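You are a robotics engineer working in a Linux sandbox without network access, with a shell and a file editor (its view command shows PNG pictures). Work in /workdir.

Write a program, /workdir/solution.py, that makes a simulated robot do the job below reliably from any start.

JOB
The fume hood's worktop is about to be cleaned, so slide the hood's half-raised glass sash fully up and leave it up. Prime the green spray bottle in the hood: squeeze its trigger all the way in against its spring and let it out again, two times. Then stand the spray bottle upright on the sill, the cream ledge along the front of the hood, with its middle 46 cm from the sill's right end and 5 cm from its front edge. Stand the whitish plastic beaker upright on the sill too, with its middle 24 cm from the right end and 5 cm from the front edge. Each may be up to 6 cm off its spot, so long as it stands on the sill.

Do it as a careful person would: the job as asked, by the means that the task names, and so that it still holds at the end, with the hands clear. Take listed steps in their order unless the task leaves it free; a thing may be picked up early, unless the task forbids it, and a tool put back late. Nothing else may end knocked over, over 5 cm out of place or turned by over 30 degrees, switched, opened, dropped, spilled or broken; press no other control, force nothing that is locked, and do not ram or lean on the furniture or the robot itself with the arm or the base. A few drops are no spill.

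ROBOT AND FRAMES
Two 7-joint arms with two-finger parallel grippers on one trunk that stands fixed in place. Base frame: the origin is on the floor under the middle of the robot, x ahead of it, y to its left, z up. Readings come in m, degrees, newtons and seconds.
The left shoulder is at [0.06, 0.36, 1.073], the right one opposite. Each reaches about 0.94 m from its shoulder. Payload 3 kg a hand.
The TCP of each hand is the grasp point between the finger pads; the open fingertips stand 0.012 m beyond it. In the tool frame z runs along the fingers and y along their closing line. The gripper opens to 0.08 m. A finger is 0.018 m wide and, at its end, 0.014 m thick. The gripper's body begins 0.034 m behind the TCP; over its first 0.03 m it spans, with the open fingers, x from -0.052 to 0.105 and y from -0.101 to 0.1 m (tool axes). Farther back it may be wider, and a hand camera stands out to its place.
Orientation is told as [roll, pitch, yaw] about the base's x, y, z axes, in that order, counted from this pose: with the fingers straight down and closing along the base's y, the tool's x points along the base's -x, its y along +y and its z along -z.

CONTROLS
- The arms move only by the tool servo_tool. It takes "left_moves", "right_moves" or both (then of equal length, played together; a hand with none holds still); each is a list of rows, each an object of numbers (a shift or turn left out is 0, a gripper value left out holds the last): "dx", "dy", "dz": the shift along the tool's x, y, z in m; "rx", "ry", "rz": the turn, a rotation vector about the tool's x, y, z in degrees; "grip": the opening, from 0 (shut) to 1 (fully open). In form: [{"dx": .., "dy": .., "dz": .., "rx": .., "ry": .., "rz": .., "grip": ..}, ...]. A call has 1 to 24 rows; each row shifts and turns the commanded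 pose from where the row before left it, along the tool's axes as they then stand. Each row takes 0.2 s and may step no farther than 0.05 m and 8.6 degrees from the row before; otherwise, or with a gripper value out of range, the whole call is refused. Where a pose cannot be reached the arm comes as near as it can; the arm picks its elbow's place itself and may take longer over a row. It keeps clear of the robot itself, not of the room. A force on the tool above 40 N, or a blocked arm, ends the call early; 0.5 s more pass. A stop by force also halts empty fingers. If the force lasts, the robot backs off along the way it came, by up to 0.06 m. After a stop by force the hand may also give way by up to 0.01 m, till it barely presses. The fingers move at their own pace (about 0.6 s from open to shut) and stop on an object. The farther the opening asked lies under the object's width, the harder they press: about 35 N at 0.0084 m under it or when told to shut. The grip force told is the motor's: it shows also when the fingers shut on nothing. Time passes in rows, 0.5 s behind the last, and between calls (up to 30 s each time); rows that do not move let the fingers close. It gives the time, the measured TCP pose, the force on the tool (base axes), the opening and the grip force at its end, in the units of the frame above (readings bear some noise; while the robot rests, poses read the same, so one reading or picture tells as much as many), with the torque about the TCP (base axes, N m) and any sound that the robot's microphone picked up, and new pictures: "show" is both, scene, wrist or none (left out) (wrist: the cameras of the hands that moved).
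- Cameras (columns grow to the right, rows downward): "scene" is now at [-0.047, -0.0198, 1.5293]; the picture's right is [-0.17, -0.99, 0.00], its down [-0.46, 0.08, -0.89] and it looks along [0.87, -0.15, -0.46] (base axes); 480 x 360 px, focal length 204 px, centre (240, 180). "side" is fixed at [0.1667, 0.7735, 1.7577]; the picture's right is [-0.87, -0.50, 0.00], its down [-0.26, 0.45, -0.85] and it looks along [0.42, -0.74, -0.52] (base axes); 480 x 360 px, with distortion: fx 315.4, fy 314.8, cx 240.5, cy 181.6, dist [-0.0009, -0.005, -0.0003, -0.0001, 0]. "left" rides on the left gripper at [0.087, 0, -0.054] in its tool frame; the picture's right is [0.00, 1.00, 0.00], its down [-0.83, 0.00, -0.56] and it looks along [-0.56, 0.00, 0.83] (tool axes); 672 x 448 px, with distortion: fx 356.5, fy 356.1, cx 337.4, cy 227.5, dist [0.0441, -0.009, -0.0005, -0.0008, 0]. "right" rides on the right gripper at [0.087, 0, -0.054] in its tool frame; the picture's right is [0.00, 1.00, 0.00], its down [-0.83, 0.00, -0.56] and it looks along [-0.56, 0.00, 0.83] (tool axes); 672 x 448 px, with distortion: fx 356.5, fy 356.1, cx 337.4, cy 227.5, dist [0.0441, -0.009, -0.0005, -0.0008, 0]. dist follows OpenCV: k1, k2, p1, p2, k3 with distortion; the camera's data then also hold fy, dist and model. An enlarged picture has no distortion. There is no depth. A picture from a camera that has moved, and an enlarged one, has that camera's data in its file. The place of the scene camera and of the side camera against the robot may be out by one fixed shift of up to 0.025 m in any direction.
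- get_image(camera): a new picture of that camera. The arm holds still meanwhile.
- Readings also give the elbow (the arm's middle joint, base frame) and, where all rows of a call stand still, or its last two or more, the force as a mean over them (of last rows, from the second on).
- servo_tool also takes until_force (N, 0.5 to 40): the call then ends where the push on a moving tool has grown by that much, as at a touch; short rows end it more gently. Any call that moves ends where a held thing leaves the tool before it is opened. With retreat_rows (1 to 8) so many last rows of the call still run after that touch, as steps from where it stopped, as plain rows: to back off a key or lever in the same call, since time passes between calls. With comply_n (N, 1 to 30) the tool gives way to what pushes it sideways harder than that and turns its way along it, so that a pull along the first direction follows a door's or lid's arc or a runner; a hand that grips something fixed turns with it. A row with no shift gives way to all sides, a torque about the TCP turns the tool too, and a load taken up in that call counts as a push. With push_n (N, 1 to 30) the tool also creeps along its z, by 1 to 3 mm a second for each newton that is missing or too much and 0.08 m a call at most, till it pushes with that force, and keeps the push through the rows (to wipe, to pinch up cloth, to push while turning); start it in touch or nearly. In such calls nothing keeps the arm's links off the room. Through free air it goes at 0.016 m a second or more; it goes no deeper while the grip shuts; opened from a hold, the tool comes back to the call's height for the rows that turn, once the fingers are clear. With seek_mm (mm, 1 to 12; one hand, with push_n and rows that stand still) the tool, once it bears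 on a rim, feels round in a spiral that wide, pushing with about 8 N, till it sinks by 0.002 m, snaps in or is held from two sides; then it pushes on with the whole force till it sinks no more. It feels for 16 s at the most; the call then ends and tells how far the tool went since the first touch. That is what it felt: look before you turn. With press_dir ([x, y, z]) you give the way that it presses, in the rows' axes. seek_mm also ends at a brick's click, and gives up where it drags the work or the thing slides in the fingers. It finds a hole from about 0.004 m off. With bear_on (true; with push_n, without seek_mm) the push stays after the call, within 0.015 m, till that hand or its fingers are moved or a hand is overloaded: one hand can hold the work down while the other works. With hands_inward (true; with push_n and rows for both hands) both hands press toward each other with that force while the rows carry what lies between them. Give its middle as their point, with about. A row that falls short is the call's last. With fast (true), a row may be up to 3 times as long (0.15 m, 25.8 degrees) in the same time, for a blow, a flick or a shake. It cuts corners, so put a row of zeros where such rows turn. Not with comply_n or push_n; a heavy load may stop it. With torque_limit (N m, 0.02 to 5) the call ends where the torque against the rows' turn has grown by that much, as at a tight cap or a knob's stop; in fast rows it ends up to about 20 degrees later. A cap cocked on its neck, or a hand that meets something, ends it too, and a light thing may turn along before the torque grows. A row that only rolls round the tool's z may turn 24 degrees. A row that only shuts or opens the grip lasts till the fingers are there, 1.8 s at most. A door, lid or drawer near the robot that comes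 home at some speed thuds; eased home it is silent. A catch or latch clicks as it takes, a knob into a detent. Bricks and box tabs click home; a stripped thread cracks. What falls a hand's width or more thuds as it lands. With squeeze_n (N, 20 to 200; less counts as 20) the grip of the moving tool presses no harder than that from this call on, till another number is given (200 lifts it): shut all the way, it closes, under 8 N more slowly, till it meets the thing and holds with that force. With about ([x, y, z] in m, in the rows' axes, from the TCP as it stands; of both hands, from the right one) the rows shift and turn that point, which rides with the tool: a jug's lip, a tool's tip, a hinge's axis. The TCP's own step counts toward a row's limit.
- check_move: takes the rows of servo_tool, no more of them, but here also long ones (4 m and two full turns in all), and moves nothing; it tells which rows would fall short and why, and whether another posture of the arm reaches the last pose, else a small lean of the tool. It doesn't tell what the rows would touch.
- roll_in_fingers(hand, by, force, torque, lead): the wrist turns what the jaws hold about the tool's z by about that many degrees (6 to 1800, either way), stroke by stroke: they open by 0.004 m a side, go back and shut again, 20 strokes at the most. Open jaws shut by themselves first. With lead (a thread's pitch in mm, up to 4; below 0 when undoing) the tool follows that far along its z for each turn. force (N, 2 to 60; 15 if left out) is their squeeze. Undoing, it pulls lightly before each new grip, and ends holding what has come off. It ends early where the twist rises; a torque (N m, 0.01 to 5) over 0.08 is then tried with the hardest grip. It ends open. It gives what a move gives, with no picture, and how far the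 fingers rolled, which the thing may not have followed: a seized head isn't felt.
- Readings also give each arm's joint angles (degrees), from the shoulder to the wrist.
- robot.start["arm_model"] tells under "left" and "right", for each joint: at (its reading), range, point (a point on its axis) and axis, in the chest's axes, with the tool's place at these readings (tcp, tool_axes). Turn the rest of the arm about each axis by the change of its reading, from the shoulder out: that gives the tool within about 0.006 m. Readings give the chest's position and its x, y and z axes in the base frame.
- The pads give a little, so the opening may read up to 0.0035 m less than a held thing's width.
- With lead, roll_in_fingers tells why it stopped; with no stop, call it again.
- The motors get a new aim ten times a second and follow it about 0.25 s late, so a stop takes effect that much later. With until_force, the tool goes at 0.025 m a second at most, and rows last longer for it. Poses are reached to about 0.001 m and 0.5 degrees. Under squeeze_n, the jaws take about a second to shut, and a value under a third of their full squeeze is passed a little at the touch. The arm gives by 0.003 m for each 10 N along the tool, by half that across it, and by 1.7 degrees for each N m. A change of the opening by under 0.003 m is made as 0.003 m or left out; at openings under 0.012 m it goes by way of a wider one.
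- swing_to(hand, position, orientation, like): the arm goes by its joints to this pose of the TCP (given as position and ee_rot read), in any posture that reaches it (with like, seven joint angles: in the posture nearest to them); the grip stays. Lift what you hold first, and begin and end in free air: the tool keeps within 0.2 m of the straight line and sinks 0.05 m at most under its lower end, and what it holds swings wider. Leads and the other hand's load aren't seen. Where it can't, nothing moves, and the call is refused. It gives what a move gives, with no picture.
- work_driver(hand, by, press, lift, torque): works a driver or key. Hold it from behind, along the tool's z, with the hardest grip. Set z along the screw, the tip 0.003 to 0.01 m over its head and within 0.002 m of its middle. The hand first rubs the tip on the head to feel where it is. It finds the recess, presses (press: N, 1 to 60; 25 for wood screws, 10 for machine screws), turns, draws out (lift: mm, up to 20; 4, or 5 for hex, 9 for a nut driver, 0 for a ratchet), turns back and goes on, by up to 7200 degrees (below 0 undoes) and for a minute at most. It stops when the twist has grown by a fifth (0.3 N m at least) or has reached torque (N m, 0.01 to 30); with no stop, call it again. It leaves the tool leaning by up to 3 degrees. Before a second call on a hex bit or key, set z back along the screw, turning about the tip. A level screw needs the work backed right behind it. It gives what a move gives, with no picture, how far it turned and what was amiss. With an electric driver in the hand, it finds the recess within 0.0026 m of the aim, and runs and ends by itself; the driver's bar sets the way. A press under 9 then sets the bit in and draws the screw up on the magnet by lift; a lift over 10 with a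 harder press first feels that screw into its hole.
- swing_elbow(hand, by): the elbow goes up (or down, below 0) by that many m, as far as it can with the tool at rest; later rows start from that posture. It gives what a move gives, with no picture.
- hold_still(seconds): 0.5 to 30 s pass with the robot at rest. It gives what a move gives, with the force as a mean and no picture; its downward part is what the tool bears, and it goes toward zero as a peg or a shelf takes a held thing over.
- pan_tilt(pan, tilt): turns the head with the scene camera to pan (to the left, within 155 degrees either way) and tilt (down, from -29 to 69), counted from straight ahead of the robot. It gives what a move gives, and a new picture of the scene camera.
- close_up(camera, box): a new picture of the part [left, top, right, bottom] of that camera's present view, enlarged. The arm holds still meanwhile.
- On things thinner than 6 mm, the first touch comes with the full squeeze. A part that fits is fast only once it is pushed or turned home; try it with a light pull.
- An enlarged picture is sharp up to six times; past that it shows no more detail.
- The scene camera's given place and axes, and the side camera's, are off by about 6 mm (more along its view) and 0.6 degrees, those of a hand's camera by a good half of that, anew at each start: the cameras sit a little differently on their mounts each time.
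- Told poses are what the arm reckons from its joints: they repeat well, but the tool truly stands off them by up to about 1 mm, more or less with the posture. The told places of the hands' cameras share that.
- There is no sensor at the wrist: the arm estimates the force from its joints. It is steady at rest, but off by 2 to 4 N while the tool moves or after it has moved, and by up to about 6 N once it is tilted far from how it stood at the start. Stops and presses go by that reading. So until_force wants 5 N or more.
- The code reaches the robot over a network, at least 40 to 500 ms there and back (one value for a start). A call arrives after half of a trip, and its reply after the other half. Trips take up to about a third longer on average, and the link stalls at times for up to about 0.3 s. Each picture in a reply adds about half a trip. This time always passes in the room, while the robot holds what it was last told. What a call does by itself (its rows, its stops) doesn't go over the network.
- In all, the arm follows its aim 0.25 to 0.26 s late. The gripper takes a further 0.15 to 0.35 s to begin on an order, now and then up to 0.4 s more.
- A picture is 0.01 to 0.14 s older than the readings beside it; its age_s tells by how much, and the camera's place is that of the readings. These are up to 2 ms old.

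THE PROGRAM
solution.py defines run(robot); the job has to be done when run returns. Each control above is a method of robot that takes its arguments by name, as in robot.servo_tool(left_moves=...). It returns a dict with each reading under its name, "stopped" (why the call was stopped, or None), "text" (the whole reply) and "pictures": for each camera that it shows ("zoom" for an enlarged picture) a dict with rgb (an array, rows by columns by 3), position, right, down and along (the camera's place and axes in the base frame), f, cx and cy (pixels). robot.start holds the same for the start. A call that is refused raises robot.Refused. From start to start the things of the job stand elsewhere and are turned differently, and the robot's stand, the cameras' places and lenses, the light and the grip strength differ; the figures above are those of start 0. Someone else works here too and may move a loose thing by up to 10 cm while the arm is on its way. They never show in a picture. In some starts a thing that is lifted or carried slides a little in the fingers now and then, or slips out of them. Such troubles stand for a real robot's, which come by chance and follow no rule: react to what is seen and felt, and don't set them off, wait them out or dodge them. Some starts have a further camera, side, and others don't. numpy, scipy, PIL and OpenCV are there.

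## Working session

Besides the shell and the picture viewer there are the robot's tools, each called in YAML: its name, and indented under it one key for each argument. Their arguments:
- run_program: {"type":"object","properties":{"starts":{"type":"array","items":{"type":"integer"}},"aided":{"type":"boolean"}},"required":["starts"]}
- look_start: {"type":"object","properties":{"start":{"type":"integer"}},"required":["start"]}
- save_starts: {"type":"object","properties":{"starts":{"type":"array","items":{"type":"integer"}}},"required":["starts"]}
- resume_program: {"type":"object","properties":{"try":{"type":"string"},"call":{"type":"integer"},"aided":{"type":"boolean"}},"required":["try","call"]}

Start 0 reads:
t: 0.0
left_position: [0.32, 0.101, 1.4968]
left_ee_rot: [0.0, 0.0, 0.0]
left_ft_force: [0.0, 0.0, 0.0]
left_torque: [0.0, 0.0, 0.0]
left_width: 0.08
left_gripper_force: 0.0
left_joint angles: [36.1, -9.0, 6.8, 59.9, 1.3, 129.0, 43.7]
left_elbow: [0.08, 0.334, 1.398]
right_position: [0.3172, -0.1112, 1.4968]
right_ee_rot: [0.0, 0.0, 0.0]
right_ft_force: [0.0, 0.0, 0.0]
right_torque: [0.0, 0.0, 0.0]
right_width: 0.08
right_gripper_force: 0.0
right_joint angles: [36.1, -10.8, 5.9, 61.9, 1.5, 128.8, 42.8]
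right_elbow: [0.0719, -0.34, 1.399]
chest position: [-0.0001, -0.0001, 1.073]
chest axes: [[1.0, -0.0002, 0.0], [0.0002, 1.0, 0.0], [0.0, 0.0, 1.0]]
head pan, tilt: [-9.6, 27.6]
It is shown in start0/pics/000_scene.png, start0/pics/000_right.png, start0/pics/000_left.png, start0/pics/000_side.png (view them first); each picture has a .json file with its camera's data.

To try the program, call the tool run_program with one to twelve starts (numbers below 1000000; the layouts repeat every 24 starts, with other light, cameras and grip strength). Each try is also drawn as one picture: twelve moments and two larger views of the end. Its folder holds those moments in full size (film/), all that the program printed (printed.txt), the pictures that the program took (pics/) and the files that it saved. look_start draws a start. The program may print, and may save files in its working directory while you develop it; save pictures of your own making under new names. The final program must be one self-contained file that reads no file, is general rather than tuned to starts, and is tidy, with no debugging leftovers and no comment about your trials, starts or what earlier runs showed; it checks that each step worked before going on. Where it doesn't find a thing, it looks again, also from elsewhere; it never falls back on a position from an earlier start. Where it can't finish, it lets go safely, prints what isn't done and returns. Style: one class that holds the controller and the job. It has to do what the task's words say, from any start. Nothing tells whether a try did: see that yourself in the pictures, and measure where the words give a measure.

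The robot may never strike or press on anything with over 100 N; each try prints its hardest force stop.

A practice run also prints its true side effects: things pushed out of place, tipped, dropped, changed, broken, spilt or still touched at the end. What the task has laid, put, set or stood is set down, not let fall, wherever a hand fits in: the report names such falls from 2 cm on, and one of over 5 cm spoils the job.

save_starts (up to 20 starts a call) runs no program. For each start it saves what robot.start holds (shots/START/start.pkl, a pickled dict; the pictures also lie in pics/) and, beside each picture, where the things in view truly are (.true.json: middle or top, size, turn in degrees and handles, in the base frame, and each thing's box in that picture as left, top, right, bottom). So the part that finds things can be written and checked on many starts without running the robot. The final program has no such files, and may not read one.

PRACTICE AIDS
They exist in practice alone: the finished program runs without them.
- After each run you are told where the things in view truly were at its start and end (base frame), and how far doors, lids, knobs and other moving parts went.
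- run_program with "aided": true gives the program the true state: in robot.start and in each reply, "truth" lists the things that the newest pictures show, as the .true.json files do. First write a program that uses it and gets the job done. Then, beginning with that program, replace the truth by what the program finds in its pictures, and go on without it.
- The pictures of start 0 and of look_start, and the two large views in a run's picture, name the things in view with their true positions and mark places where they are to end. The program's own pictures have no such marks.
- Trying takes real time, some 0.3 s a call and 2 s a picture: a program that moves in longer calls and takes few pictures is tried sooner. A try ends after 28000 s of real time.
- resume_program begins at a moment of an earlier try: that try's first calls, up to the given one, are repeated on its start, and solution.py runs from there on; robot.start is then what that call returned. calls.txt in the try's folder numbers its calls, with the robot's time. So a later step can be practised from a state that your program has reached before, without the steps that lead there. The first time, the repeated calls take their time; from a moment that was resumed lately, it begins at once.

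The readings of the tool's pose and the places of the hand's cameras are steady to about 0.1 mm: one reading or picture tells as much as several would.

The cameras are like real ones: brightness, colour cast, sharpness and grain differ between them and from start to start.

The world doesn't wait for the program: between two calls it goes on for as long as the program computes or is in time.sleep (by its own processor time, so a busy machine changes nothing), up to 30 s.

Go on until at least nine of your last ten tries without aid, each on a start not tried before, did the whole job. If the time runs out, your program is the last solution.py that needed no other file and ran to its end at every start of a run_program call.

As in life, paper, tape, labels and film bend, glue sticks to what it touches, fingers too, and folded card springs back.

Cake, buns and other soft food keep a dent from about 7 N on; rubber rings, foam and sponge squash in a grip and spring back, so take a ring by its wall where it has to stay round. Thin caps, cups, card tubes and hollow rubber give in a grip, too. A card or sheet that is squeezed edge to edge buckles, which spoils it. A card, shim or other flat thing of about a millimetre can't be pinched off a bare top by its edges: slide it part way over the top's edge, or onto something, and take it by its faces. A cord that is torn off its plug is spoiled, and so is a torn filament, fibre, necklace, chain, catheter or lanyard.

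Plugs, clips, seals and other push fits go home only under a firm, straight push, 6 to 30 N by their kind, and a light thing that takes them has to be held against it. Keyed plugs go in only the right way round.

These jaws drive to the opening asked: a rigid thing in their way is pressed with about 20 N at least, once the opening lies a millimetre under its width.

```bash
cd /workdir; ls -laR . | head -50; cat start0/pics/*.json; python3 -c "import sys; print(sys.version)"; nproc; free -g; pip list 2>/dev/null
```

```text
.:
total 16
drwxr-xr-x  4 agent agent 4096 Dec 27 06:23 .
drwxr-xr-x 22 root  root  4096 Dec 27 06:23 ..
drwxr-xr-x  2 agent agent 4096 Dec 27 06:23 pics
drwxr-xr-x  3 agent agent 4096 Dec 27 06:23 start0

./pics:
total 8
drwxr-xr-x 2 agent agent 4096 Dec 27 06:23 .
drwxr-xr-x 4 agent agent 4096 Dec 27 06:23 ..

./start0:
total 12
drwxr-xr-x 3 agent agent 4096 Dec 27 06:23 .
drwxr-xr-x 4 agent agent 4096 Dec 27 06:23 ..
drwxr-xr-x 2 agent agent 4096 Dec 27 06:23 pics

./start0/pics:
total 1336
drwxr-xr-x 2 agent agent   4096 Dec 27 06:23 .
drwxr-xr-x 3 agent agent   4096 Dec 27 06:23 ..
-rw-r--r-- 1 agent agent    271 Jan  1  1970 000_left.json
-rw-r--r-- 1 agent agent 383208 Jan  1  1970 000_left.png
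-rw-r--r-- 1 agent agent    273 Jan  1  1970 000_right.json
-rw-r--r-- 1 agent agent 444663 Jan  1  1970 000_right.png
-rw-r--r-- 1 agent agent    199 Jan  1  1970 000_scene.json
-rw-r--r-- 1 agent agent 270360 Jan  1  1970 000_scene.png
-rw-r--r-- 1 agent agent    278 Jan  1  1970 000_side.json
-rw-r--r-- 1 agent agent 235080 Jan  1  1970 000_side.png
{"position": [0.2332, 0.1012, 1.551], "right": [-0.0007, 1.0, 0.0004], "down": [0.827, 0.0003, 0.5623], "along": [0.5623, 0.0007, -0.827], "f": 356.5, "cx": 337.4, "cy": 227.5, "fy": 356.1, "dist": [0.0441, -0.009, -0.0005, -0.0008, 0], "model": "radial", "age_s": 0.086}{"position": [0.2311, -0.1114, 1.5499], "right": [-0.0018, 1.0, 0.0007], "down": [0.8278, 0.0011, 0.561], "along": [0.561, 0.0016, -0.8278], "f": 356.5, "cx": 337.4, "cy": 227.5, "fy": 356.1, "dist": [0.0441, -0.009, -0.0005, -0.0008, 0], "model": "radial", "age_s": 0.089}{"position": [-0.047, -0.0198, 1.5293], "right": [-0.1676, -0.9859, 0.0], "down": [-0.456, 0.0775, -0.8866], "along": [0.8741, -0.1486, -0.4626], "f": 203.5, "cx": 240.0, "cy": 180.0, "age_s": 0.088}{"position": [0.1667, 0.7735, 1.7577], "right": [-0.8682, -0.4963, 0.0], "down": [-0.2586, 0.4524, -0.8535], "along": [0.4236, -0.741, -0.5211], "f": 315.4, "cx": 240.5, "cy": 181.6, "fy": 314.8, "dist": [-0.0009, -0.005, -0.0003, -0.0001, 0], "model": "radial", "age_s": 0.074}3.13.15 (main, Aug  5 2026, 12:25:43) [GCC 15.3.0]
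2
               total        used        free      shared  buff/cache   available
Mem:               3           0           3           0           0           3
Swap:              0           0           0
```

View /workdir/start0/pics/000_scene.png

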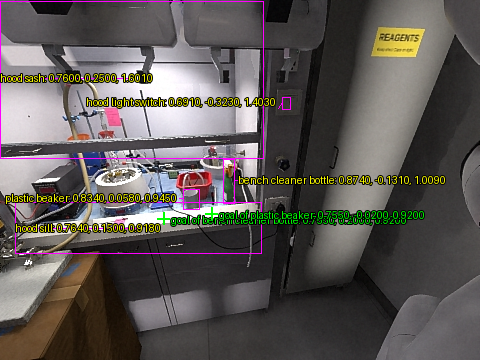

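View /workdir/start0/pics/000_side.png

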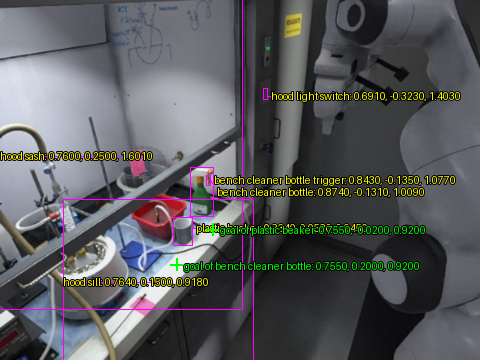

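View /workdir/start0/pics/000_left.png

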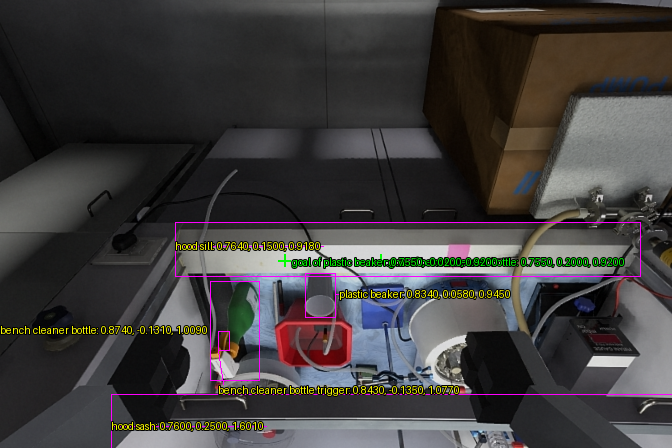

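View /workdir/start0/pics/000_right.png

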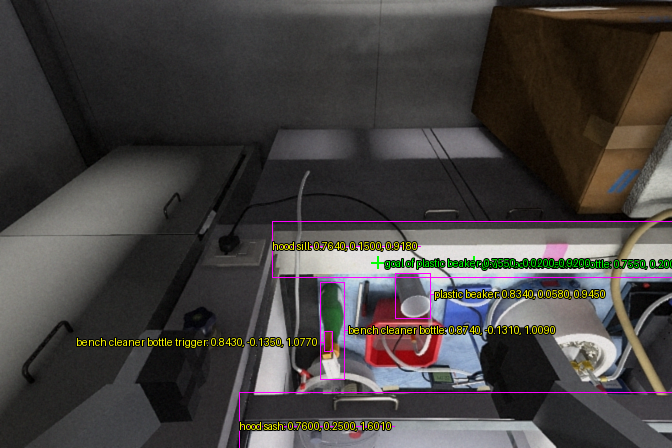

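save_starts:
  starts: [0,1,2,3,4,5,6,7,8,9,10,11,12,13,14,15,16,17,18,19]

```text
shots/0: start.pkl, pics/000_scene.true.json, pics/000_right.true.json, pics/000_left.true.json, pics/000_side.true.json
shots/1: start.pkl, pics/000_scene.true.json, pics/000_right.true.json, pics/000_left.true.json, pics/000_side.true.json
shots/2: start.pkl, pics/000_scene.true.json, pics/000_right.true.json, pics/000_left.true.json, pics/000_side.true.json
shots/3: start.pkl, pics/000_scene.true.json, pics/000_right.true.json, pics/000_left.true.json, pics/000_side.true.json
shots/4: start.pkl, pics/000_scene.true.json, pics/000_right.true.json, pics/000_left.true.json, pics/000_side.true.json
shots/5: start.pkl, pics/000_scene.true.json, pics/000_right.true.json, pics/000_left.true.json, pics/000_side.true.json
shots/6: start.pkl, pics/000_scene.true.json, pics/000_right.true.json, pics/000_left.true.json, pics/000_side.true.json
shots/7: start.pkl, pics/000_scene.true.json, pics/000_right.true.json, pics/000_left.true.json, pics/000_side.true.json
shots/8: start.pkl, pics/000_scene.true.json, pics/000_right.true.json, pics/000_left.true.json, pics/000_side.true.json
shots/9: start.pkl, pics/000_scene.true.json, pics/000_right.true.json, pics/000_left.true.json, pics/000_side.true.json
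shots/10: start.pkl, pics/000_scene.true.json, pics/000_right.true.json, pics/000_left.true.json, pics/000_side.true.json
shots/11: start.pkl, pics/000_scene.true.json, pics/000_right.true.json, pics/000_left.true.json, pics/000_side.true.json
shots/12: start.pkl, pics/000_scene.true.json, pics/000_right.true.json, pics/000_left.true.json, pics/000_side.true.json
shots/13: start.pkl, pics/000_scene.true.json, pics/000_right.true.json, pics/000_left.true.json, pics/000_side.true.json
shots/14: start.pkl, pics/000_scene.true.json, pics/000_right.true.json, pics/000_left.true.json, pics/000_side.true.json
shots/15: start.pkl, pics/000_scene.true.json, pics/000_right.true.json, pics/000_left.true.json, pics/000_side.true.json
shots/16: start.pkl, pics/000_scene.true.json, pics/000_right.true.json, pics/000_left.true.json, pics/000_side.true.json
shots/17: start.pkl, pics/000_scene.true.json, pics/000_right.true.json, pics/000_left.true.json, pics/000_side.true.json
shots/18: start.pkl, pics/000_scene.true.json, pics/000_right.true.json, pics/000_left.true.json, pics/000_side.true.json
shots/19: start.pkl, pics/000_scene.true.json, pics/000_right.true.json, pics/000_left.true.json, pics/000_side.true.json
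```

save_starts:
  starts: [20,21,22,23,24,25,26,27,28,29,30,31,32,33,34,35,36,37,38,39]

```text
shots/20: start.pkl, pics/000_scene.true.json, pics/000_right.true.json, pics/000_left.true.json, pics/000_side.true.json
shots/21: start.pkl, pics/000_scene.true.json, pics/000_right.true.json, pics/000_left.true.json, pics/000_side.true.json
shots/22: start.pkl, pics/000_scene.true.json, pics/000_right.true.json, pics/000_left.true.json, pics/000_side.true.json
shots/23: start.pkl, pics/000_scene.true.json, pics/000_right.true.json, pics/000_left.true.json, pics/000_side.true.json
shots/24: start.pkl, pics/000_scene.true.json, pics/000_right.true.json, pics/000_left.true.json, pics/000_side.true.json
shots/25: start.pkl, pics/000_scene.true.json, pics/000_right.true.json, pics/000_left.true.json, pics/000_side.true.json
shots/26: start.pkl, pics/000_scene.true.json, pics/000_right.true.json, pics/000_left.true.json, pics/000_side.true.json
shots/27: start.pkl, pics/000_scene.true.json, pics/000_right.true.json, pics/000_left.true.json, pics/000_side.true.json
shots/28: start.pkl, pics/000_scene.true.json, pics/000_right.true.json, pics/000_left.true.json, pics/000_side.true.json
shots/29: start.pkl, pics/000_scene.true.json, pics/000_right.true.json, pics/000_left.true.json, pics/000_side.true.json
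shots/30: start.pkl, pics/000_scene.true.json, pics/000_right.true.json, pics/000_left.true.json, pics/000_side.true.json
shots/31: start.pkl, pics/000_scene.true.json, pics/000_right.true.json, pics/000_left.true.json, pics/000_side.true.json
shots/32: start.pkl, pics/000_scene.true.json, pics/000_right.true.json, pics/000_left.true.json, pics/000_side.true.json
shots/33: start.pkl, pics/000_scene.true.json, pics/000_right.true.json, pics/000_left.true.json, pics/000_side.true.json
shots/34: start.pkl, pics/000_scene.true.json, pics/000_right.true.json, pics/000_left.true.json, pics/000_side.true.json
shots/35: start.pkl, pics/000_scene.true.json, pics/000_right.true.json, pics/000_left.true.json, pics/000_side.true.json
shots/36: start.pkl, pics/000_scene.true.json, pics/000_right.true.json, pics/000_left.true.json, pics/000_side.true.json
shots/37: start.pkl, pics/000_scene.true.json, pics/000_right.true.json, pics/000_left.true.json, pics/000_side.true.json
shots/38: start.pkl, pics/000_scene.true.json, pics/000_right.true.json, pics/000_left.true.json, pics/000_side.true.json
shots/39: start.pkl, pics/000_scene.true.json, pics/000_right.true.json, pics/000_left.true.json, pics/000_side.true.json
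```

```bash
cd /workdir; ls shots/0 shots/0/pics; for f in shots/0/pics/*.true.json; do echo $f; cat $f; echo; done; python3 -c "
import pickle
d=pickle.load(open('shots/0/start.pkl','rb'))
for k,v in d.items():
    if k=='pictures':
        for c,p in v.items(): print(c,{a:(b if a!='rgb' else b.shape) for a,b in p.items()})
    else: print(k,v)
"; python3 -c "
import numpy, scipy, PIL, cv2; print(numpy.__version__, scipy.__version__, PIL.__version__, cv2.__version__)"; python3 -c "import matplotlib"; python3 -c "import torch"; python3 -c "import sklearn"; which gcc g++ cc
```

```text
shots/0:
pics
start.pkl

shots/0/pics:
000_left.json
000_left.png
000_left.true.json
000_right.json
000_right.png
000_right.true.json
000_scene.json
000_scene.png
000_scene.true.json
000_side.json
000_side.png
000_side.true.json
shots/0/pics/000_left.true.json
{"time_s": 0.0, "things": [{"name": "hood sash", "centre": [0.76, 0.25, 1.601], "handles": [[0.719, -0.076, 1.267], [0.719, 0.575, 1.267]], "moves": "slides", "axis": [0.0, 0.0, 1.0], "now": 0.24, "shut_open": [0.0, 0.4], "box": [111, 394, 687, 460]}, {"name": "bench cleaner bottle", "centre": [0.874, -0.131, 1.009], "size": [0.099, 0.052, 0.225], "yaw": 9.0, "tilt": 0, "foot_top_z": [0.896, 1.121], "box": [210, 281, 259, 380]}, {"name": "bench cleaner bottle trigger", "centre": [0.843, -0.135, 1.077], "handles": [[0.837, -0.136, 1.071]], "moves": "turns", "axis": [0.16, -0.99, 0.0], "pivot": [0.847, -0.135, 1.099], "now": -0.0, "shut_open": [0.0, 20.0], "box": [218, 331, 229, 350]}, {"name": "hood sill", "top": [0.764, 0.15, 0.918], "size": [0.6, 0.06], "yaw": -90.0, "box": [175, 222, 640, 276]}, {"name": "plastic beaker", "centre": [0.834, 0.058, 0.945], "size": [0.068, 0.065, 0.094], "yaw": -90.0, "tilt": 3, "foot_top_z": [0.896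, 0.994], "box": [305, 273, 335, 317]}, {"name": "hood light switch", "centre": [0.691, -0.323, 1.403], "handles": [[0.688, -0.323, 1.403]], "moves": "turns", "axis": [0.0, -1.0, 0.0], "pivot": [0.691, -0.323, 1.403], "now": 8.0, "shut_open": [-8.0, 8.0]}]}
shots/0/pics/000_right.true.json
{"time_s": 0.0, "things": [{"name": "hood sash", "centre": [0.76, 0.25, 1.601], "handles": [[0.719, -0.076, 1.267], [0.719, 0.575, 1.267]], "moves": "slides", "axis": [0.0, 0.0, 1.0], "now": 0.24, "shut_open": [0.0, 0.4], "box": [239, 392, 687, 460]}, {"name": "bench cleaner bottle", "centre": [0.874, -0.131, 1.009], "size": [0.099, 0.052, 0.225], "yaw": 9.0, "tilt": 0, "foot_top_z": [0.896, 1.121], "box": [320, 282, 344, 379]}, {"name": "bench cleaner bottle trigger", "centre": [0.843, -0.135, 1.077], "handles": [[0.837, -0.136, 1.071]], "moves": "turns", "axis": [0.16, -0.99, 0.0], "pivot": [0.847, -0.135, 1.099], "now": -0.0, "shut_open": [0.0, 20.0], "box": [324, 331, 332, 351]}, {"name": "hood sill", "top": [0.764, 0.15, 0.918], "size": [0.6, 0.06], "yaw": -90.0, "box": [272, 221, 684, 277]}, {"name": "plastic beaker", "centre": [0.834, 0.058, 0.945], "size": [0.068, 0.065, 0.094], "yaw": -90.0, "tilt": 3, "foot_top_z": [0.896, 0.994], "box": [395, 273, 430, 318]}, {"name": "hood light switch", "centre": [0.691, -0.323, 1.403], "handles": [[0.688, -0.323, 1.403]], "moves": "turns", "axis": [0.0, -1.0, 0.0], "pivot": [0.691, -0.323, 1.403], "now": 8.0, "shut_open": [-8.0, 8.0]}]}
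shots/0/pics/000_scene.true.json
{"time_s": 0.0, "things": [{"name": "hood sash", "centre": [0.76, 0.25, 1.601], "handles": [[0.719, -0.076, 1.267], [0.719, 0.575, 1.267]], "moves": "slides", "axis": [0.0, 0.0, 1.0], "now": 0.24, "shut_open": [0.0, 0.4], "box": [0, 1, 263, 158]}, {"name": "bench cleaner bottle", "centre": [0.874, -0.131, 1.009], "size": [0.099, 0.052, 0.225], "yaw": 9.0, "tilt": 0, "foot_top_z": [0.896, 1.121], "box": [223, 159, 234, 203]}, {"name": "bench cleaner bottle trigger", "centre": [0.843, -0.135, 1.077], "handles": [[0.837, -0.136, 1.071]], "moves": "turns", "axis": [0.16, -0.99, 0.0], "pivot": [0.847, -0.135, 1.099], "now": -0.0, "shut_open": [0.0, 20.0]}, {"name": "hood sill", "top": [0.764, 0.15, 0.918], "size": [0.6, 0.06], "yaw": -90.0, "box": [15, 202, 261, 253]}, {"name": "plastic beaker", "centre": [0.834, 0.058, 0.945], "size": [0.068, 0.065, 0.094], "yaw": -90.0, "tilt": 3, "foot_top_z": [0.896, 0.994], "box": [183, 189, 199, 209]}, {"name": "hood light switch", "centre": [0.691, -0.323, 1.403], "handles": [[0.688, -0.323, 1.403]], "moves": "turns", "axis": [0.0, -1.0, 0.0], "pivot": [0.691, -0.323, 1.403], "now": 8.0, "shut_open": [-8.0, 8.0], "box": [282, 97, 290, 109]}]}
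shots/0/pics/000_side.true.json
{"time_s": 0.0, "things": [{"name": "hood sash", "centre": [0.76, 0.25, 1.601], "handles": [[0.719, -0.076, 1.267], [0.719, 0.575, 1.267]], "moves": "slides", "axis": [0.0, 0.0, 1.0], "now": 0.24, "shut_open": [0.0, 0.4], "box": [-4, -1, 242, 309]}, {"name": "bench cleaner bottle", "centre": [0.874, -0.131, 1.009], "size": [0.099, 0.052, 0.225], "yaw": 9.0, "tilt": 0, "foot_top_z": [0.896, 1.121], "box": [190, 167, 213, 216]}, {"name": "bench cleaner bottle trigger", "centre": [0.843, -0.135, 1.077], "handles": [[0.837, -0.136, 1.071]], "moves": "turns", "axis": [0.16, -0.99, 0.0], "pivot": [0.847, -0.135, 1.099], "now": -0.0, "shut_open": [0.0, 20.0], "box": [206, 175, 210, 185]}, {"name": "hood sill", "top": [0.764, 0.15, 0.918], "size": [0.6, 0.06], "yaw": -90.0, "box": [63, 199, 253, 364]}, {"name": "plastic beaker", "centre": [0.834, 0.058, 0.945], "size": [0.068, 0.065, 0.094], "yaw": -90.0, "tilt": 3, "foot_top_z": [0.896, 0.994], "box": [173, 217, 192, 245]}, {"name": "hood light switch", "centre": [0.691, -0.323, 1.403], "handles": [[0.688, -0.323, 1.403]], "moves": "turns", "axis": [0.0, -1.0, 0.0], "pivot": [0.691, -0.323, 1.403], "now": 8.0, "shut_open": [-8.0, 8.0], "box": [263, 88, 267, 99]}]}
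stopped None
text t: 0.0
left_position: [0.32, 0.101, 1.4968]
left_ee_rot: [0.0, 0.0, 0.0]
left_ft_force: [0.0, 0.0, 0.0]
left_torque: [0.0, 0.0, 0.0]
left_width: 0.08
left_gripper_force: 0.0
left_joint angles: [36.1, -9.0, 6.8, 59.9, 1.3, 129.0, 43.7]
left_elbow: [0.08, 0.334, 1.398]
right_position: [0.3172, -0.1112, 1.4968]
right_ee_rot: [0.0, 0.0, 0.0]
right_ft_force: [0.0, 0.0, 0.0]
right_torque: [0.0, 0.0, 0.0]
right_width: 0.08
right_gripper_force: 0.0
right_joint angles: [36.1, -10.8, 5.9, 61.9, 1.5, 128.8, 42.8]
right_elbow: [0.0719, -0.34, 1.399]
chest position: [-0.0001, -0.0001, 1.073]
chest axes: [[1.0, -0.0002, 0.0], [0.0002, 1.0, 0.0], [0.0, 0.0, 1.0]]
head pan, tilt: [-9.6, 27.6]
t 0.0
left_position [0.32, 0.101, 1.4968]
left_ee_rot [0.0, 0.0, 0.0]
left_ft_force [0.0, 0.0, 0.0]
left_torque [0.0, 0.0, 0.0]
left_width 0.08
left_gripper_force 0.0
left_joint angles [36.1, -9.0, 6.8, 59.9, 1.3, 129.0, 43.7]
left_elbow [0.08, 0.334, 1.398]
right_position [0.3172, -0.1112, 1.4968]
right_ee_rot [0.0, 0.0, 0.0]
right_ft_force [0.0, 0.0, 0.0]
right_torque [0.0, 0.0, 0.0]
right_width 0.08
right_gripper_force 0.0
right_joint angles [36.1, -10.8, 5.9, 61.9, 1.5, 128.8, 42.8]
right_elbow [0.0719, -0.34, 1.399]
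chest position [-0.0001, -0.0001, 1.073]
chest axes [[1.0, -0.0002, 0.0], [0.0002, 1.0, 0.0], [0.0, 0.0, 1.0]]
head pan, tilt [-9.6, 27.6]
scene {'position': array([-0.047 , -0.0198,  1.5293]), 'right': array([-0.1676, -0.9859,  0.    ]), 'down': array([-0.456 ,  0.0775, -0.8866]), 'along': array([ 0.8741, -0.1486, -0.4626]), 'f': 203.5, 'cx': 240.0, 'cy': 180.0, 'age_s': 0.088, 'rgb': (360, 480, 3)}
right {'position': array([ 0.2311, -0.1114,  1.5499]), 'right': array([-1.8e-03,  1.0e+00,  7.0e-04]), 'down': array([0.8278, 0.0011, 0.561 ]), 'along': array([ 0.561 ,  0.0016, -0.8278]), 'f': 356.5, 'cx': 337.4, 'cy': 227.5, 'fy': 356.1, 'dist': array([ 0.0441, -0.009 , -0.0005, -0.0008,  0.    ]), 'model': 'radial', 'age_s': 0.089, 'rgb': (448, 672, 3)}
left {'position': array([0.2332, 0.1012, 1.551 ]), 'right': array([-7.e-04,  1.e+00,  4.e-04]), 'down': array([8.270e-01, 3.000e-04, 5.623e-01]), 'along': array([ 5.623e-01,  7.000e-04, -8.270e-01]), 'f': 356.5, 'cx': 337.4, 'cy': 227.5, 'fy': 356.1, 'dist': array([ 0.0441, -0.009 , -0.0005, -0.0008,  0.    ]), 'model': 'radial', 'age_s': 0.086, 'rgb': (448, 672, 3)}
side {'position': array([0.1667, 0.7735, 1.7577]), 'right': array([-0.8682, -0.4963,  0.    ]), 'down': array([-0.2586,  0.4524, -0.8535]), 'along': array([ 0.4236, -0.741 , -0.5211]), 'f': 315.4, 'cx': 240.5, 'cy': 181.6, 'fy': 314.8, 'dist': array([-0.0009, -0.005 , -0.0003, -0.0001,  0.    ]), 'model': 'radial', 'age_s': 0.074, 'rgb': (360, 480, 3)}
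arm_model {'left': {'at': [36.12, -9.01, 6.83, 59.89, 1.33, 129.01, 43.7], 'range': [[-164.0, 164.0], [-99.0, 99.0], [-164.0, 164.0], [6.0, 174.0], [-164.0, 164.0], [-33.0, 179.0], [-209.0, 119.0]], 'point': [[0.06, 0.36, 0.0], [0.06, 0.36, 0.0], [0.02, 0.3892, 0.3121], [0.0796, 0.3335, 0.3249], [0.2562, 0.1618, 0.6309], [0.2562, 0.1618, 0.6309], [0.3199, 0.101, 0.5239]], 'axis': [[0.0, 0.0, -1.0], [0.5894, 0.8078, 0.0], [0.1265, -0.0923, -0.9877], [0.6802, 0.7328, 0.0186], [-0.5612, 0.5369, -0.6299], [0.691, 0.7229, 0.0006], [-0.0008, 0.0, 1.0]], 'slides': [False, False, False, False, False, False, False], 'tcp': [0.32, 0.101, 0.4239], 'tool_axes': [[-1.0, 0.0001, -0.0008], [0.0001, 1.0, 0.0], [0.0008, 0.0, -1.0]]}, 'right': {'at': [36.08, -10.78, 5.92, 61.89, 1.47, 128.84, 42.77], 'range': [[-164.0, 164.0], [-99.0, 99.0], [-164.0, 164.0], [6.0, 174.0], [-164.0, 164.0], [-33.0, 179.0], [-209.0, 119.0]], 'point': [[0.06, -0.36, 0.0], [0.06, -0.36, 0.0], [0.0122, -0.3948, 0.3104], [0.0724, -0.3405, 0.3258], [0.2526, -0.1709, 0.6308], [0.2526, -0.1709, 0.6308], [0.3171, -0.111, 0.5238]], 'axis': [[0.0, 0.0, 1.0], [-0.5889, 0.8082, 0.0], [-0.1512, -0.1101, 0.9824], [-0.6676, 0.7442, -0.0193], [0.5718, 0.5292, 0.6269], [-0.6796, 0.7336, 0.0007], [-0.0006, 0.0003, -1.0]], 'slides': [False, False, False, False, False, False, False], 'tcp': [0.317, -0.111, 0.4238], 'tool_axes': [[-1.0, -0.0007, 0.0006], [-0.0007, 1.0, 0.0003], [-0.0006, 0.0003, -1.0]]}}
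2.3.5 1.16.1 12.3.0 4.12.0Traceback (most recent call last):
  File "<string>", line 1, in <module>
    import matplotlib
ModuleNotFoundError: No module named 'matplotlib'
Traceback (most recent call last):
  File "<string>", line 1, in <module>
    import torch
ModuleNotFoundError: No module named 'torch'
Traceback (most recent call last):
  File "<string>", line 1, in <module>
    import sklearn
ModuleNotFoundError: No module named 'sklearn'
which: no gcc in (/usr/local/sbin:/usr/local/bin:/usr/sbin:/usr/bin:/sbin:/bin)
which: no g++ in (/usr/local/sbin:/usr/local/bin:/usr/sbin:/usr/bin:/sbin:/bin)
which: no cc in (/usr/local/sbin:/usr/local/bin:/usr/sbin:/usr/bin:/sbin:/bin)
```

```bash
cd /workdir; cat > tab.py <<'E'
import json,pickle,glob,sys
for s in range(40):
    th={}
    for f in glob.glob(f'shots/{s}/pics/*.true.json'):
        for t in json.load(open(f))['things']: th[t['name']]=t
    d=pickle.load(open(f'shots/{s}/start.pkl','rb'))
    b=th['bench cleaner bottle'];k=th['plastic beaker'];si=th['hood sill'];sa=th['hood sash'];tr=th.get('bench cleaner bottle trigger',{})
    print(s,'sash',sa['centre'],sa['handles'],sa['now'],'sill',si['top'],si['yaw'],'bot',b['centre'],b['yaw'],b['tilt'],'bk',k['centre'],k['yaw'],k['tilt'], 'chest',d['chest position'], d['head pan, tilt'],d['right_position'], list(th) if len(th)!=6 else '')
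E
python3 tab.py
```

```text
0 sash [0.76, 0.25, 1.601] [[0.719, -0.076, 1.267], [0.719, 0.575, 1.267]] 0.24 sill [0.764, 0.15, 0.918] -90.0 bot [0.874, -0.131, 1.009] 9.0 0 bk [0.834, 0.058, 0.945] -90.0 3 chest [-0.0001, -0.0001, 1.073] [-9.6, 27.6] [0.3172, -0.1112, 1.4968] 
1 sash [0.759, 0.15, 1.601] [[0.719, -0.176, 1.267], [0.719, 0.475, 1.267]] 0.24 sill [0.764, 0.05, 0.918] -90.0 bot [0.87, -0.23, 1.009] -26.0 0 bk [0.834, -0.042, 0.945] -90.0 3 chest [-0.0002, 0.0001, 1.0729] [-5.9, 21.1] [0.2943, -0.1618, 1.4971] ['hood sash', 'bench cleaner bottle', 'bench cleaner bottle trigger', 'hood sill', 'plastic beaker']
2 sash [0.76, 0.15, 1.601] [[0.719, -0.176, 1.267], [0.719, 0.475, 1.267]] 0.24 sill [0.764, 0.05, 0.918] -90.0 bot [0.872, -0.235, 1.009] 163.0 0 bk [0.834, -0.042, 0.945] -90.0 3 chest [-0.0, 0.0002, 1.0732] [-8.7, 19.2] [0.2995, -0.1521, 1.4966] ['hood sash', 'bench cleaner bottle', 'bench cleaner bottle trigger', 'hood sill', 'plastic beaker']
3 sash [0.71, 0.25, 1.601] [[0.669, -0.076, 1.267], [0.669, 0.575, 1.267]] 0.24 sill [0.714, 0.15, 0.918] -90.0 bot [0.792, -0.132, 1.009] -18.0 0 bk [0.784, 0.058, 0.945] -90.0 3 chest [0.0, -0.0, 1.0731] [7.1, 19.7] [0.3027, -0.1463, 1.4968] ['hood sash', 'bench cleaner bottle', 'bench cleaner bottle trigger', 'hood sill', 'plastic beaker', 'hood light switch', 'hood fan switch', 'pink sash note']
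4 sash [0.709, 0.15, 1.601] [[0.669, -0.176, 1.267], [0.669, 0.475, 1.267]] 0.24 sill [0.714, 0.05, 0.918] -90.0 bot [0.803, -0.23, 1.009] 6.0 0 bk [0.784, -0.042, 0.945] -90.0 3 chest [-0.0001, 0.0002, 1.0729] [3.2, 22.1] [0.2943, -0.1624, 1.4965] ['hood sash', 'bench cleaner bottle', 'bench cleaner bottle trigger', 'hood sill', 'plastic beaker', 'pink sash note', 'hood light switch']
5 sash [0.61, 0.35, 1.601] [[0.569, 0.024, 1.267], [0.569, 0.675, 1.267]] 0.24 sill [0.614, 0.25, 0.918] -90.0 bot [0.713, -0.075, 1.008] 176.0 5 bk [0.684, 0.158, 0.945] -90.0 3 chest [-0.0, 0.0, 1.0729] [3.7, 32.8] [0.324, -0.0919, 1.4963] ['hood sash', 'bench cleaner bottle', 'bench cleaner bottle trigger', 'hood sill', 'plastic beaker', 'hood light switch', 'hood fan switch', 'nitrogen knob', 'pink sash note']
6 sash [0.76, 0.25, 1.601] [[0.719, -0.076, 1.267], [0.719, 0.575, 1.267]] 0.24 sill [0.764, 0.15, 0.918] -90.0 bot [0.86, -0.137, 1.009] 162.0 0 bk [0.834, 0.058, 0.945] -90.0 3 chest [0.0001, 0.0, 1.073] [-5.1, 21.3] [0.3054, -0.1383, 1.4975] ['hood sash', 'bench cleaner bottle', 'bench cleaner bottle trigger', 'hood sill', 'plastic beaker', 'hood light switch', 'hood fan switch']
7 sash [0.759, 0.2, 1.601] [[0.719, -0.125, 1.267], [0.719, 0.525, 1.267]] 0.24 sill [0.764, 0.1, 0.918] -90.0 bot [0.888, -0.196, 1.009] 146.0 0 bk [0.834, 0.008, 0.945] -90.0 3 chest [0.0, -0.0001, 1.0728] [4.5, 22.5] [0.2811, -0.1826, 1.4971] ['hood sash', 'bench cleaner bottle', 'bench cleaner bottle trigger', 'hood sill', 'plastic beaker']
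8 sash [0.759, 0.2, 1.601] [[0.719, -0.125, 1.267], [0.719, 0.525, 1.267]] 0.24 sill [0.764, 0.1, 0.918] -90.0 bot [0.838, -0.188, 1.009] -18.0 0 bk [0.834, 0.008, 0.945] -90.0 3 chest [0.0001, 0.0001, 1.073] [2.3, 26.7] [0.3043, -0.1414, 1.4972] ['hood sash', 'bench cleaner bottle', 'bench cleaner bottle trigger', 'hood sill', 'plastic beaker']
9 sash [0.71, 0.15, 1.601] [[0.669, -0.176, 1.267], [0.669, 0.475, 1.267]] 0.24 sill [0.714, 0.05, 0.918] -90.0 bot [0.841, -0.246, 1.009] -165.0 0 bk [0.784, -0.042, 0.945] -90.0 3 chest [0.0, 0.0003, 1.0731] [-11.1, 17.4] [0.2875, -0.1733, 1.4968] ['hood sash', 'bench cleaner bottle', 'bench cleaner bottle trigger', 'hood sill', 'plastic beaker', 'pink sash note', 'hood light switch']
10 sash [0.709, 0.2, 1.601] [[0.669, -0.125, 1.267], [0.669, 0.525, 1.267]] 0.24 sill [0.714, 0.1, 0.918] -90.0 bot [0.832, -0.19, 1.009] -92.0 0 bk [0.784, 0.008, 0.945] -90.0 3 chest [-0.0, -0.0, 1.0729] [-1.2, 18.7] [0.2797, -0.1864, 1.4962] ['hood sash', 'bench cleaner bottle', 'bench cleaner bottle trigger', 'hood sill', 'plastic beaker', 'hood light switch', 'pink sash note', 'hood fan switch']
11 sash [0.709, 0.25, 1.601] [[0.669, -0.075, 1.267], [0.669, 0.575, 1.267]] 0.24 sill [0.714, 0.15, 0.918] -90.0 bot [0.799, -0.141, 1.009] -83.0 0 bk [0.784, 0.058, 0.945] -90.0 3 chest [0.0001, -0.0, 1.0729] [-1.7, 18.2] [0.3057, -0.1403, 1.4972] ['hood sash', 'bench cleaner bottle', 'bench cleaner bottle trigger', 'hood sill', 'plastic beaker', 'hood light switch', 'hood fan switch', 'pink sash note']
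12 sash [0.71, 0.2, 1.601] [[0.669, -0.126, 1.267], [0.669, 0.525, 1.267]] 0.24 sill [0.714, 0.1, 0.918] -90.0 bot [0.806, -0.188, 1.009] -37.0 0 bk [0.784, 0.008, 0.945] -90.0 3 chest [-0.0001, 0.0, 1.0731] [6.0, 19.7] [0.3041, -0.1425, 1.497] ['hood sash', 'bench cleaner bottle', 'bench cleaner bottle trigger', 'hood sill', 'plastic beaker', 'hood light switch', 'pink sash note', 'hood fan switch']
13 sash [0.809, 0.2, 1.601] [[0.769, -0.125, 1.267], [0.769, 0.525, 1.267]] 0.24 sill [0.814, 0.1, 0.918] -90.0 bot [0.9, -0.199, 1.009] -156.0 0 bk [0.884, 0.008, 0.945] -90.0 3 chest [-0.0001, -0.0002, 1.073] [-14.3, 29.0] [0.2976, -0.1567, 1.4968] ['hood sash', 'bench cleaner bottle', 'bench cleaner bottle trigger', 'hood sill', 'plastic beaker']
14 sash [0.709, 0.25, 1.601] [[0.669, -0.075, 1.267], [0.669, 0.575, 1.267]] 0.24 sill [0.714, 0.15, 0.918] -90.0 bot [0.815, -0.158, 1.009] -8.0 0 bk [0.784, 0.058, 0.945] -90.0 3 chest [-0.0001, 0.0001, 1.0729] [3.7, 32.7] [0.31, -0.1306, 1.4966] ['hood sash', 'bench cleaner bottle', 'bench cleaner bottle trigger', 'hood sill', 'plastic beaker', 'hood light switch', 'hood fan switch', 'pink sash note']
15 sash [0.659, 0.2, 1.601] [[0.619, -0.125, 1.267], [0.619, 0.525, 1.267]] 0.24 sill [0.664, 0.1, 0.918] -90.0 bot [0.775, -0.192, 1.009] 138.0 0 bk [0.734, 0.008, 0.945] -90.0 3 chest [-0.0001, -0.0001, 1.0729] [-8.1, 35.5] [0.302, -0.149, 1.4967] ['hood sash', 'bench cleaner bottle', 'bench cleaner bottle trigger', 'hood sill', 'plastic beaker', 'hood light switch', 'pink sash note', 'hood fan switch']
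16 sash [0.759, 0.2, 1.601] [[0.719, -0.125, 1.267], [0.719, 0.525, 1.267]] 0.24 sill [0.764, 0.1, 0.918] -90.0 bot [0.879, -0.194, 1.009] -89.0 0 bk [0.834, 0.008, 0.945] -90.0 3 chest [-0.0, -0.0001, 1.0732] [0.3, 30.9] [0.3067, -0.1378, 1.4968] ['hood sash', 'bench cleaner bottle', 'bench cleaner bottle trigger', 'hood sill', 'plastic beaker']
17 sash [0.809, 0.25, 1.601] [[0.769, -0.075, 1.267], [0.769, 0.575, 1.267]] 0.24 sill [0.814, 0.15, 0.918] -90.0 bot [0.921, -0.145, 1.009] 18.0 0 bk [0.884, 0.058, 0.945] -90.0 3 chest [0.0002, -0.0, 1.0732] [4.7, 31.1] [0.2988, -0.153, 1.4967] ['hood sash', 'bench cleaner bottle', 'bench cleaner bottle trigger', 'hood sill', 'plastic beaker']
18 sash [0.659, 0.2, 1.601] [[0.619, -0.125, 1.267], [0.619, 0.525, 1.267]] 0.24 sill [0.664, 0.1, 0.918] -90.0 bot [0.788, -0.186, 1.009] 172.0 0 bk [0.734, 0.008, 0.945] -90.0 3 chest [0.0001, 0.0, 1.0728] [10.4, 37.0] [0.2877, -0.1735, 1.4967] ['hood sash', 'bench cleaner bottle', 'bench cleaner bottle trigger', 'hood sill', 'plastic beaker', 'hood light switch', 'hood fan switch']
19 sash [0.609, 0.35, 1.601] [[0.569, 0.025, 1.267], [0.569, 0.675, 1.267]] 0.24 sill [0.614, 0.25, 0.918] -90.0 bot [0.698, -0.029, 1.009] -12.0 0 bk [0.684, 0.158, 0.945] -90.0 3 chest [-0.0, -0.0001, 1.0731] [5.3, 33.5] [0.318, -0.1091, 1.4969] ['hood sash', 'bench cleaner bottle', 'bench cleaner bottle trigger', 'hood sill', 'plastic beaker', 'hood light switch', 'hood fan switch', 'nitrogen knob', 'pink sash note']
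20 sash [0.759, 0.15, 1.601] [[0.719, -0.176, 1.267], [0.719, 0.475, 1.267]] 0.24 sill [0.764, 0.05, 0.918] -90.0 bot [0.881, -0.24, 1.009] -137.0 0 bk [0.834, -0.042, 0.945] -90.0 3 chest [0.0001, 0.0002, 1.073] [-8.1, 27.1] [0.2943, -0.162, 1.4967] ['hood sash', 'bench cleaner bottle', 'bench cleaner bottle trigger', 'hood sill', 'plastic beaker']
21 sash [0.659, 0.3, 1.601] [[0.619, -0.025, 1.267], [0.619, 0.625, 1.267]] 0.24 sill [0.664, 0.2, 0.918] -90.0 bot [0.737, -0.124, 1.009] -5.0 4 bk [0.734, 0.108, 0.945] -90.0 3 chest [0.0001, -0.0, 1.0728] [2.5, 22.8] [0.3221, -0.0941, 1.4973] ['hood sash', 'bench cleaner bottle', 'bench cleaner bottle trigger', 'hood sill', 'plastic beaker', 'hood light switch', 'hood fan switch', 'pink sash note', 'nitrogen knob']
22 sash [0.678, -0.396, 1.601] [[0.42, -0.597, 1.267], [0.88, -0.137, 1.267]] 0.24 sill [0.611, -0.47, 0.918] -135.0 bot [0.479, -0.772, 1.009] 128.0 0 bk [0.596, -0.584, 0.945] -135.0 3 chest [0.0001, 0.0001, 1.073] [-43.9, 25.8] [0.2684, -0.3107, 1.4964] ['hood sash', 'bench cleaner bottle', 'hood sill', 'plastic beaker']
23 sash [0.709, 0.25, 1.601] [[0.669, -0.075, 1.267], [0.669, 0.575, 1.267]] 0.24 sill [0.714, 0.15, 0.918] -90.0 bot [0.832, -0.154, 1.009] 166.0 0 bk [0.784, 0.058, 0.945] -90.0 3 chest [-0.0002, -0.0, 1.0731] [10.8, 29.0] [0.2918, -0.1649, 1.497] ['hood sash', 'bench cleaner bottle', 'bench cleaner bottle trigger', 'hood sill', 'plastic beaker', 'hood light switch', 'hood fan switch', 'pink sash note']
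24 sash [0.759, 0.25, 1.601] [[0.719, -0.075, 1.267], [0.719, 0.575, 1.267]] 0.24 sill [0.764, 0.15, 0.918] -90.0 bot [0.874, -0.13, 1.009] 9.0 0 bk [0.834, 0.058, 0.945] -90.0 3 chest [0.0001, 0.0001, 1.073] [-13.0, 22.9] [0.2932, -0.1638, 1.4967] ['hood sash', 'bench cleaner bottle', 'bench cleaner bottle trigger', 'hood sill', 'plastic beaker', 'hood light switch', 'hood fan switch']
25 sash [0.76, 0.15, 1.601] [[0.719, -0.176, 1.267], [0.719, 0.475, 1.267]] 0.24 sill [0.764, 0.05, 0.918] -90.0 bot [0.87, -0.23, 1.009] -26.0 0 bk [0.834, -0.042, 0.945] -90.0 3 chest [-0.0001, 0.0001, 1.0729] [3.1, 31.5] [0.2975, -0.1573, 1.4962] ['hood sash', 'bench cleaner bottle', 'bench cleaner bottle trigger', 'hood sill', 'plastic beaker']
26 sash [0.759, 0.15, 1.601] [[0.719, -0.176, 1.267], [0.719, 0.475, 1.267]] 0.24 sill [0.764, 0.05, 0.918] -90.0 bot [0.872, -0.234, 1.009] 163.0 0 bk [0.834, -0.042, 0.945] -90.0 3 chest [0.0002, 0.0001, 1.073] [-5.4, 18.2] [0.2901, -0.1701, 1.4968] ['hood sash', 'bench cleaner bottle', 'bench cleaner bottle trigger', 'hood sill', 'plastic beaker']
27 sash [0.709, 0.25, 1.601] [[0.669, -0.075, 1.267], [0.669, 0.575, 1.267]] 0.24 sill [0.714, 0.15, 0.918] -90.0 bot [0.792, -0.132, 1.009] -18.0 0 bk [0.784, 0.058, 0.945] -90.0 3 chest [-0.0001, -0.0001, 1.0729] [1.4, 31.3] [0.2958, -0.1571, 1.4968] ['hood sash', 'bench cleaner bottle', 'bench cleaner bottle trigger', 'hood sill', 'plastic beaker', 'hood light switch', 'hood fan switch', 'pink sash note']
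28 sash [0.709, 0.15, 1.601] [[0.669, -0.176, 1.267], [0.669, 0.475, 1.267]] 0.24 sill [0.714, 0.05, 0.918] -90.0 bot [0.803, -0.23, 1.009] 6.0 0 bk [0.784, -0.042, 0.945] -90.0 3 chest [-0.0001, 0.0, 1.0731] [-8.6, 28.0] [0.2894, -0.1717, 1.4965] ['hood sash', 'bench cleaner bottle', 'bench cleaner bottle trigger', 'hood sill', 'plastic beaker', 'pink sash note', 'hood light switch']
29 sash [0.609, 0.35, 1.601] [[0.569, 0.025, 1.267], [0.569, 0.675, 1.267]] 0.24 sill [0.614, 0.25, 0.918] -90.0 bot [0.713, -0.075, 1.008] 176.0 5 bk [0.684, 0.158, 0.945] -90.0 3 chest [-0.0, 0.0001, 1.0732] [4.9, 30.4] [0.3291, -0.0687, 1.4967] ['hood sash', 'bench cleaner bottle', 'bench cleaner bottle trigger', 'hood sill', 'plastic beaker', 'hood light switch', 'hood fan switch', 'pink sash note', 'nitrogen knob']
30 sash [0.76, 0.25, 1.601] [[0.719, -0.076, 1.267], [0.719, 0.575, 1.267]] 0.24 sill [0.764, 0.15, 0.918] -90.0 bot [0.86, -0.137, 1.009] 162.0 0 bk [0.834, 0.058, 0.945] -90.0 3 chest [-0.0, -0.0, 1.073] [-7.4, 18.8] [0.3157, -0.1158, 1.4969] 
31 sash [0.76, 0.2, 1.601] [[0.719, -0.126, 1.267], [0.719, 0.525, 1.267]] 0.24 sill [0.764, 0.1, 0.918] -90.0 bot [0.888, -0.196, 1.009] 146.0 0 bk [0.834, 0.008, 0.945] -90.0 3 chest [-0.0001, 0.0, 1.0729] [4.4, 23.1] [0.3015, -0.1477, 1.4973] ['hood sash', 'bench cleaner bottle', 'bench cleaner bottle trigger', 'hood sill', 'plastic beaker']
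32 sash [0.76, 0.2, 1.601] [[0.719, -0.126, 1.267], [0.719, 0.525, 1.267]] 0.24 sill [0.764, 0.1, 0.918] -90.0 bot [0.838, -0.189, 1.009] -18.0 0 bk [0.834, 0.008, 0.945] -90.0 3 chest [-0.0002, -0.0001, 1.0728] [2.1, 32.8] [0.2854, -0.1774, 1.4967] ['hood sash', 'bench cleaner bottle', 'bench cleaner bottle trigger', 'hood sill', 'plastic beaker']
33 sash [0.71, 0.15, 1.601] [[0.669, -0.176, 1.267], [0.669, 0.475, 1.267]] 0.24 sill [0.714, 0.05, 0.918] -90.0 bot [0.841, -0.246, 1.009] -165.0 0 bk [0.784, -0.042, 0.945] -90.0 3 chest [-0.0, -0.0, 1.0731] [-0.3, 22.3] [0.2652, -0.2057, 1.4971] ['hood sash', 'bench cleaner bottle', 'bench cleaner bottle trigger', 'hood sill', 'plastic beaker', 'pink sash note', 'hood light switch']
34 sash [0.709, 0.2, 1.601] [[0.669, -0.125, 1.267], [0.669, 0.525, 1.267]] 0.24 sill [0.714, 0.1, 0.918] -90.0 bot [0.832, -0.19, 1.009] -92.0 0 bk [0.784, 0.008, 0.945] -90.0 3 chest [-0.0, 0.0001, 1.0731] [0.7, 27.0] [0.2804, -0.1849, 1.4969] ['hood sash', 'bench cleaner bottle', 'bench cleaner bottle trigger', 'hood sill', 'plastic beaker', 'hood light switch', 'pink sash note', 'hood fan switch']
35 sash [0.709, 0.25, 1.601] [[0.669, -0.075, 1.267], [0.669, 0.575, 1.267]] 0.24 sill [0.714, 0.15, 0.918] -90.0 bot [0.799, -0.141, 1.009] -83.0 0 bk [0.784, 0.058, 0.945] -90.0 3 chest [0.0001, 0.0003, 1.0729] [-2.3, 20.3] [0.3076, -0.1355, 1.4973] ['hood sash', 'bench cleaner bottle', 'bench cleaner bottle trigger', 'hood sill', 'plastic beaker', 'hood light switch', 'hood fan switch', 'pink sash note']
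36 sash [0.709, 0.2, 1.601] [[0.669, -0.125, 1.267], [0.669, 0.525, 1.267]] 0.24 sill [0.714, 0.1, 0.918] -90.0 bot [0.806, -0.188, 1.009] -37.0 0 bk [0.784, 0.008, 0.945] -90.0 3 chest [-0.0001, -0.0, 1.0731] [7.1, 31.2] [0.2988, -0.1536, 1.4968] ['hood sash', 'bench cleaner bottle', 'bench cleaner bottle trigger', 'hood sill', 'plastic beaker', 'hood light switch', 'pink sash note', 'hood fan switch']
37 sash [0.809, 0.2, 1.601] [[0.769, -0.125, 1.267], [0.769, 0.525, 1.267]] 0.24 sill [0.814, 0.1, 0.918] -90.0 bot [0.9, -0.199, 1.009] -156.0 0 bk [0.884, 0.008, 0.945] -90.0 3 chest [-0.0001, -0.0001, 1.073] [-0.4, 16.1] [0.2782, -0.1884, 1.4966] ['hood sash', 'bench cleaner bottle', 'bench cleaner bottle trigger', 'hood sill', 'plastic beaker']
38 sash [0.71, 0.25, 1.601] [[0.669, -0.076, 1.267], [0.669, 0.575, 1.267]] 0.24 sill [0.714, 0.15, 0.918] -90.0 bot [0.815, -0.158, 1.009] -8.0 0 bk [0.784, 0.058, 0.945] -90.0 3 chest [-0.0001, -0.0001, 1.073] [8.9, 32.3] [0.2967, -0.1577, 1.4969] ['hood sash', 'bench cleaner bottle', 'bench cleaner bottle trigger', 'hood sill', 'plastic beaker', 'hood light switch', 'hood fan switch', 'pink sash note']
39 sash [0.659, 0.2, 1.601] [[0.619, -0.125, 1.267], [0.619, 0.525, 1.267]] 0.24 sill [0.664, 0.1, 0.918] -90.0 bot [0.775, -0.192, 1.009] 138.0 0 bk [0.734, 0.008, 0.945] -90.0 3 chest [-0.0, 0.0, 1.0729] [9.2, 33.5] [0.3064, -0.1387, 1.4969] ['hood sash', 'bench cleaner bottle', 'bench cleaner bottle trigger', 'hood sill', 'plastic beaker', 'hood light switch', 'pink sash note', 'hood fan switch']
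```

```bash
cd /workdir; mkdir -p tmp; python3 -c "
import pickle,cv2,numpy as np
ims=[]
for s in range(6):
    d=pickle.load(open(f'shots/{s}/start.pkl','rb'))
    ims.append(d['pictures']['right']['rgb'][:,:,::-1])
cv2.imwrite('tmp/a.png',np.vstack([np.hstack(ims[i:i+2]) for i in (0,2,4)]))
"
```

```text
(no output)
```

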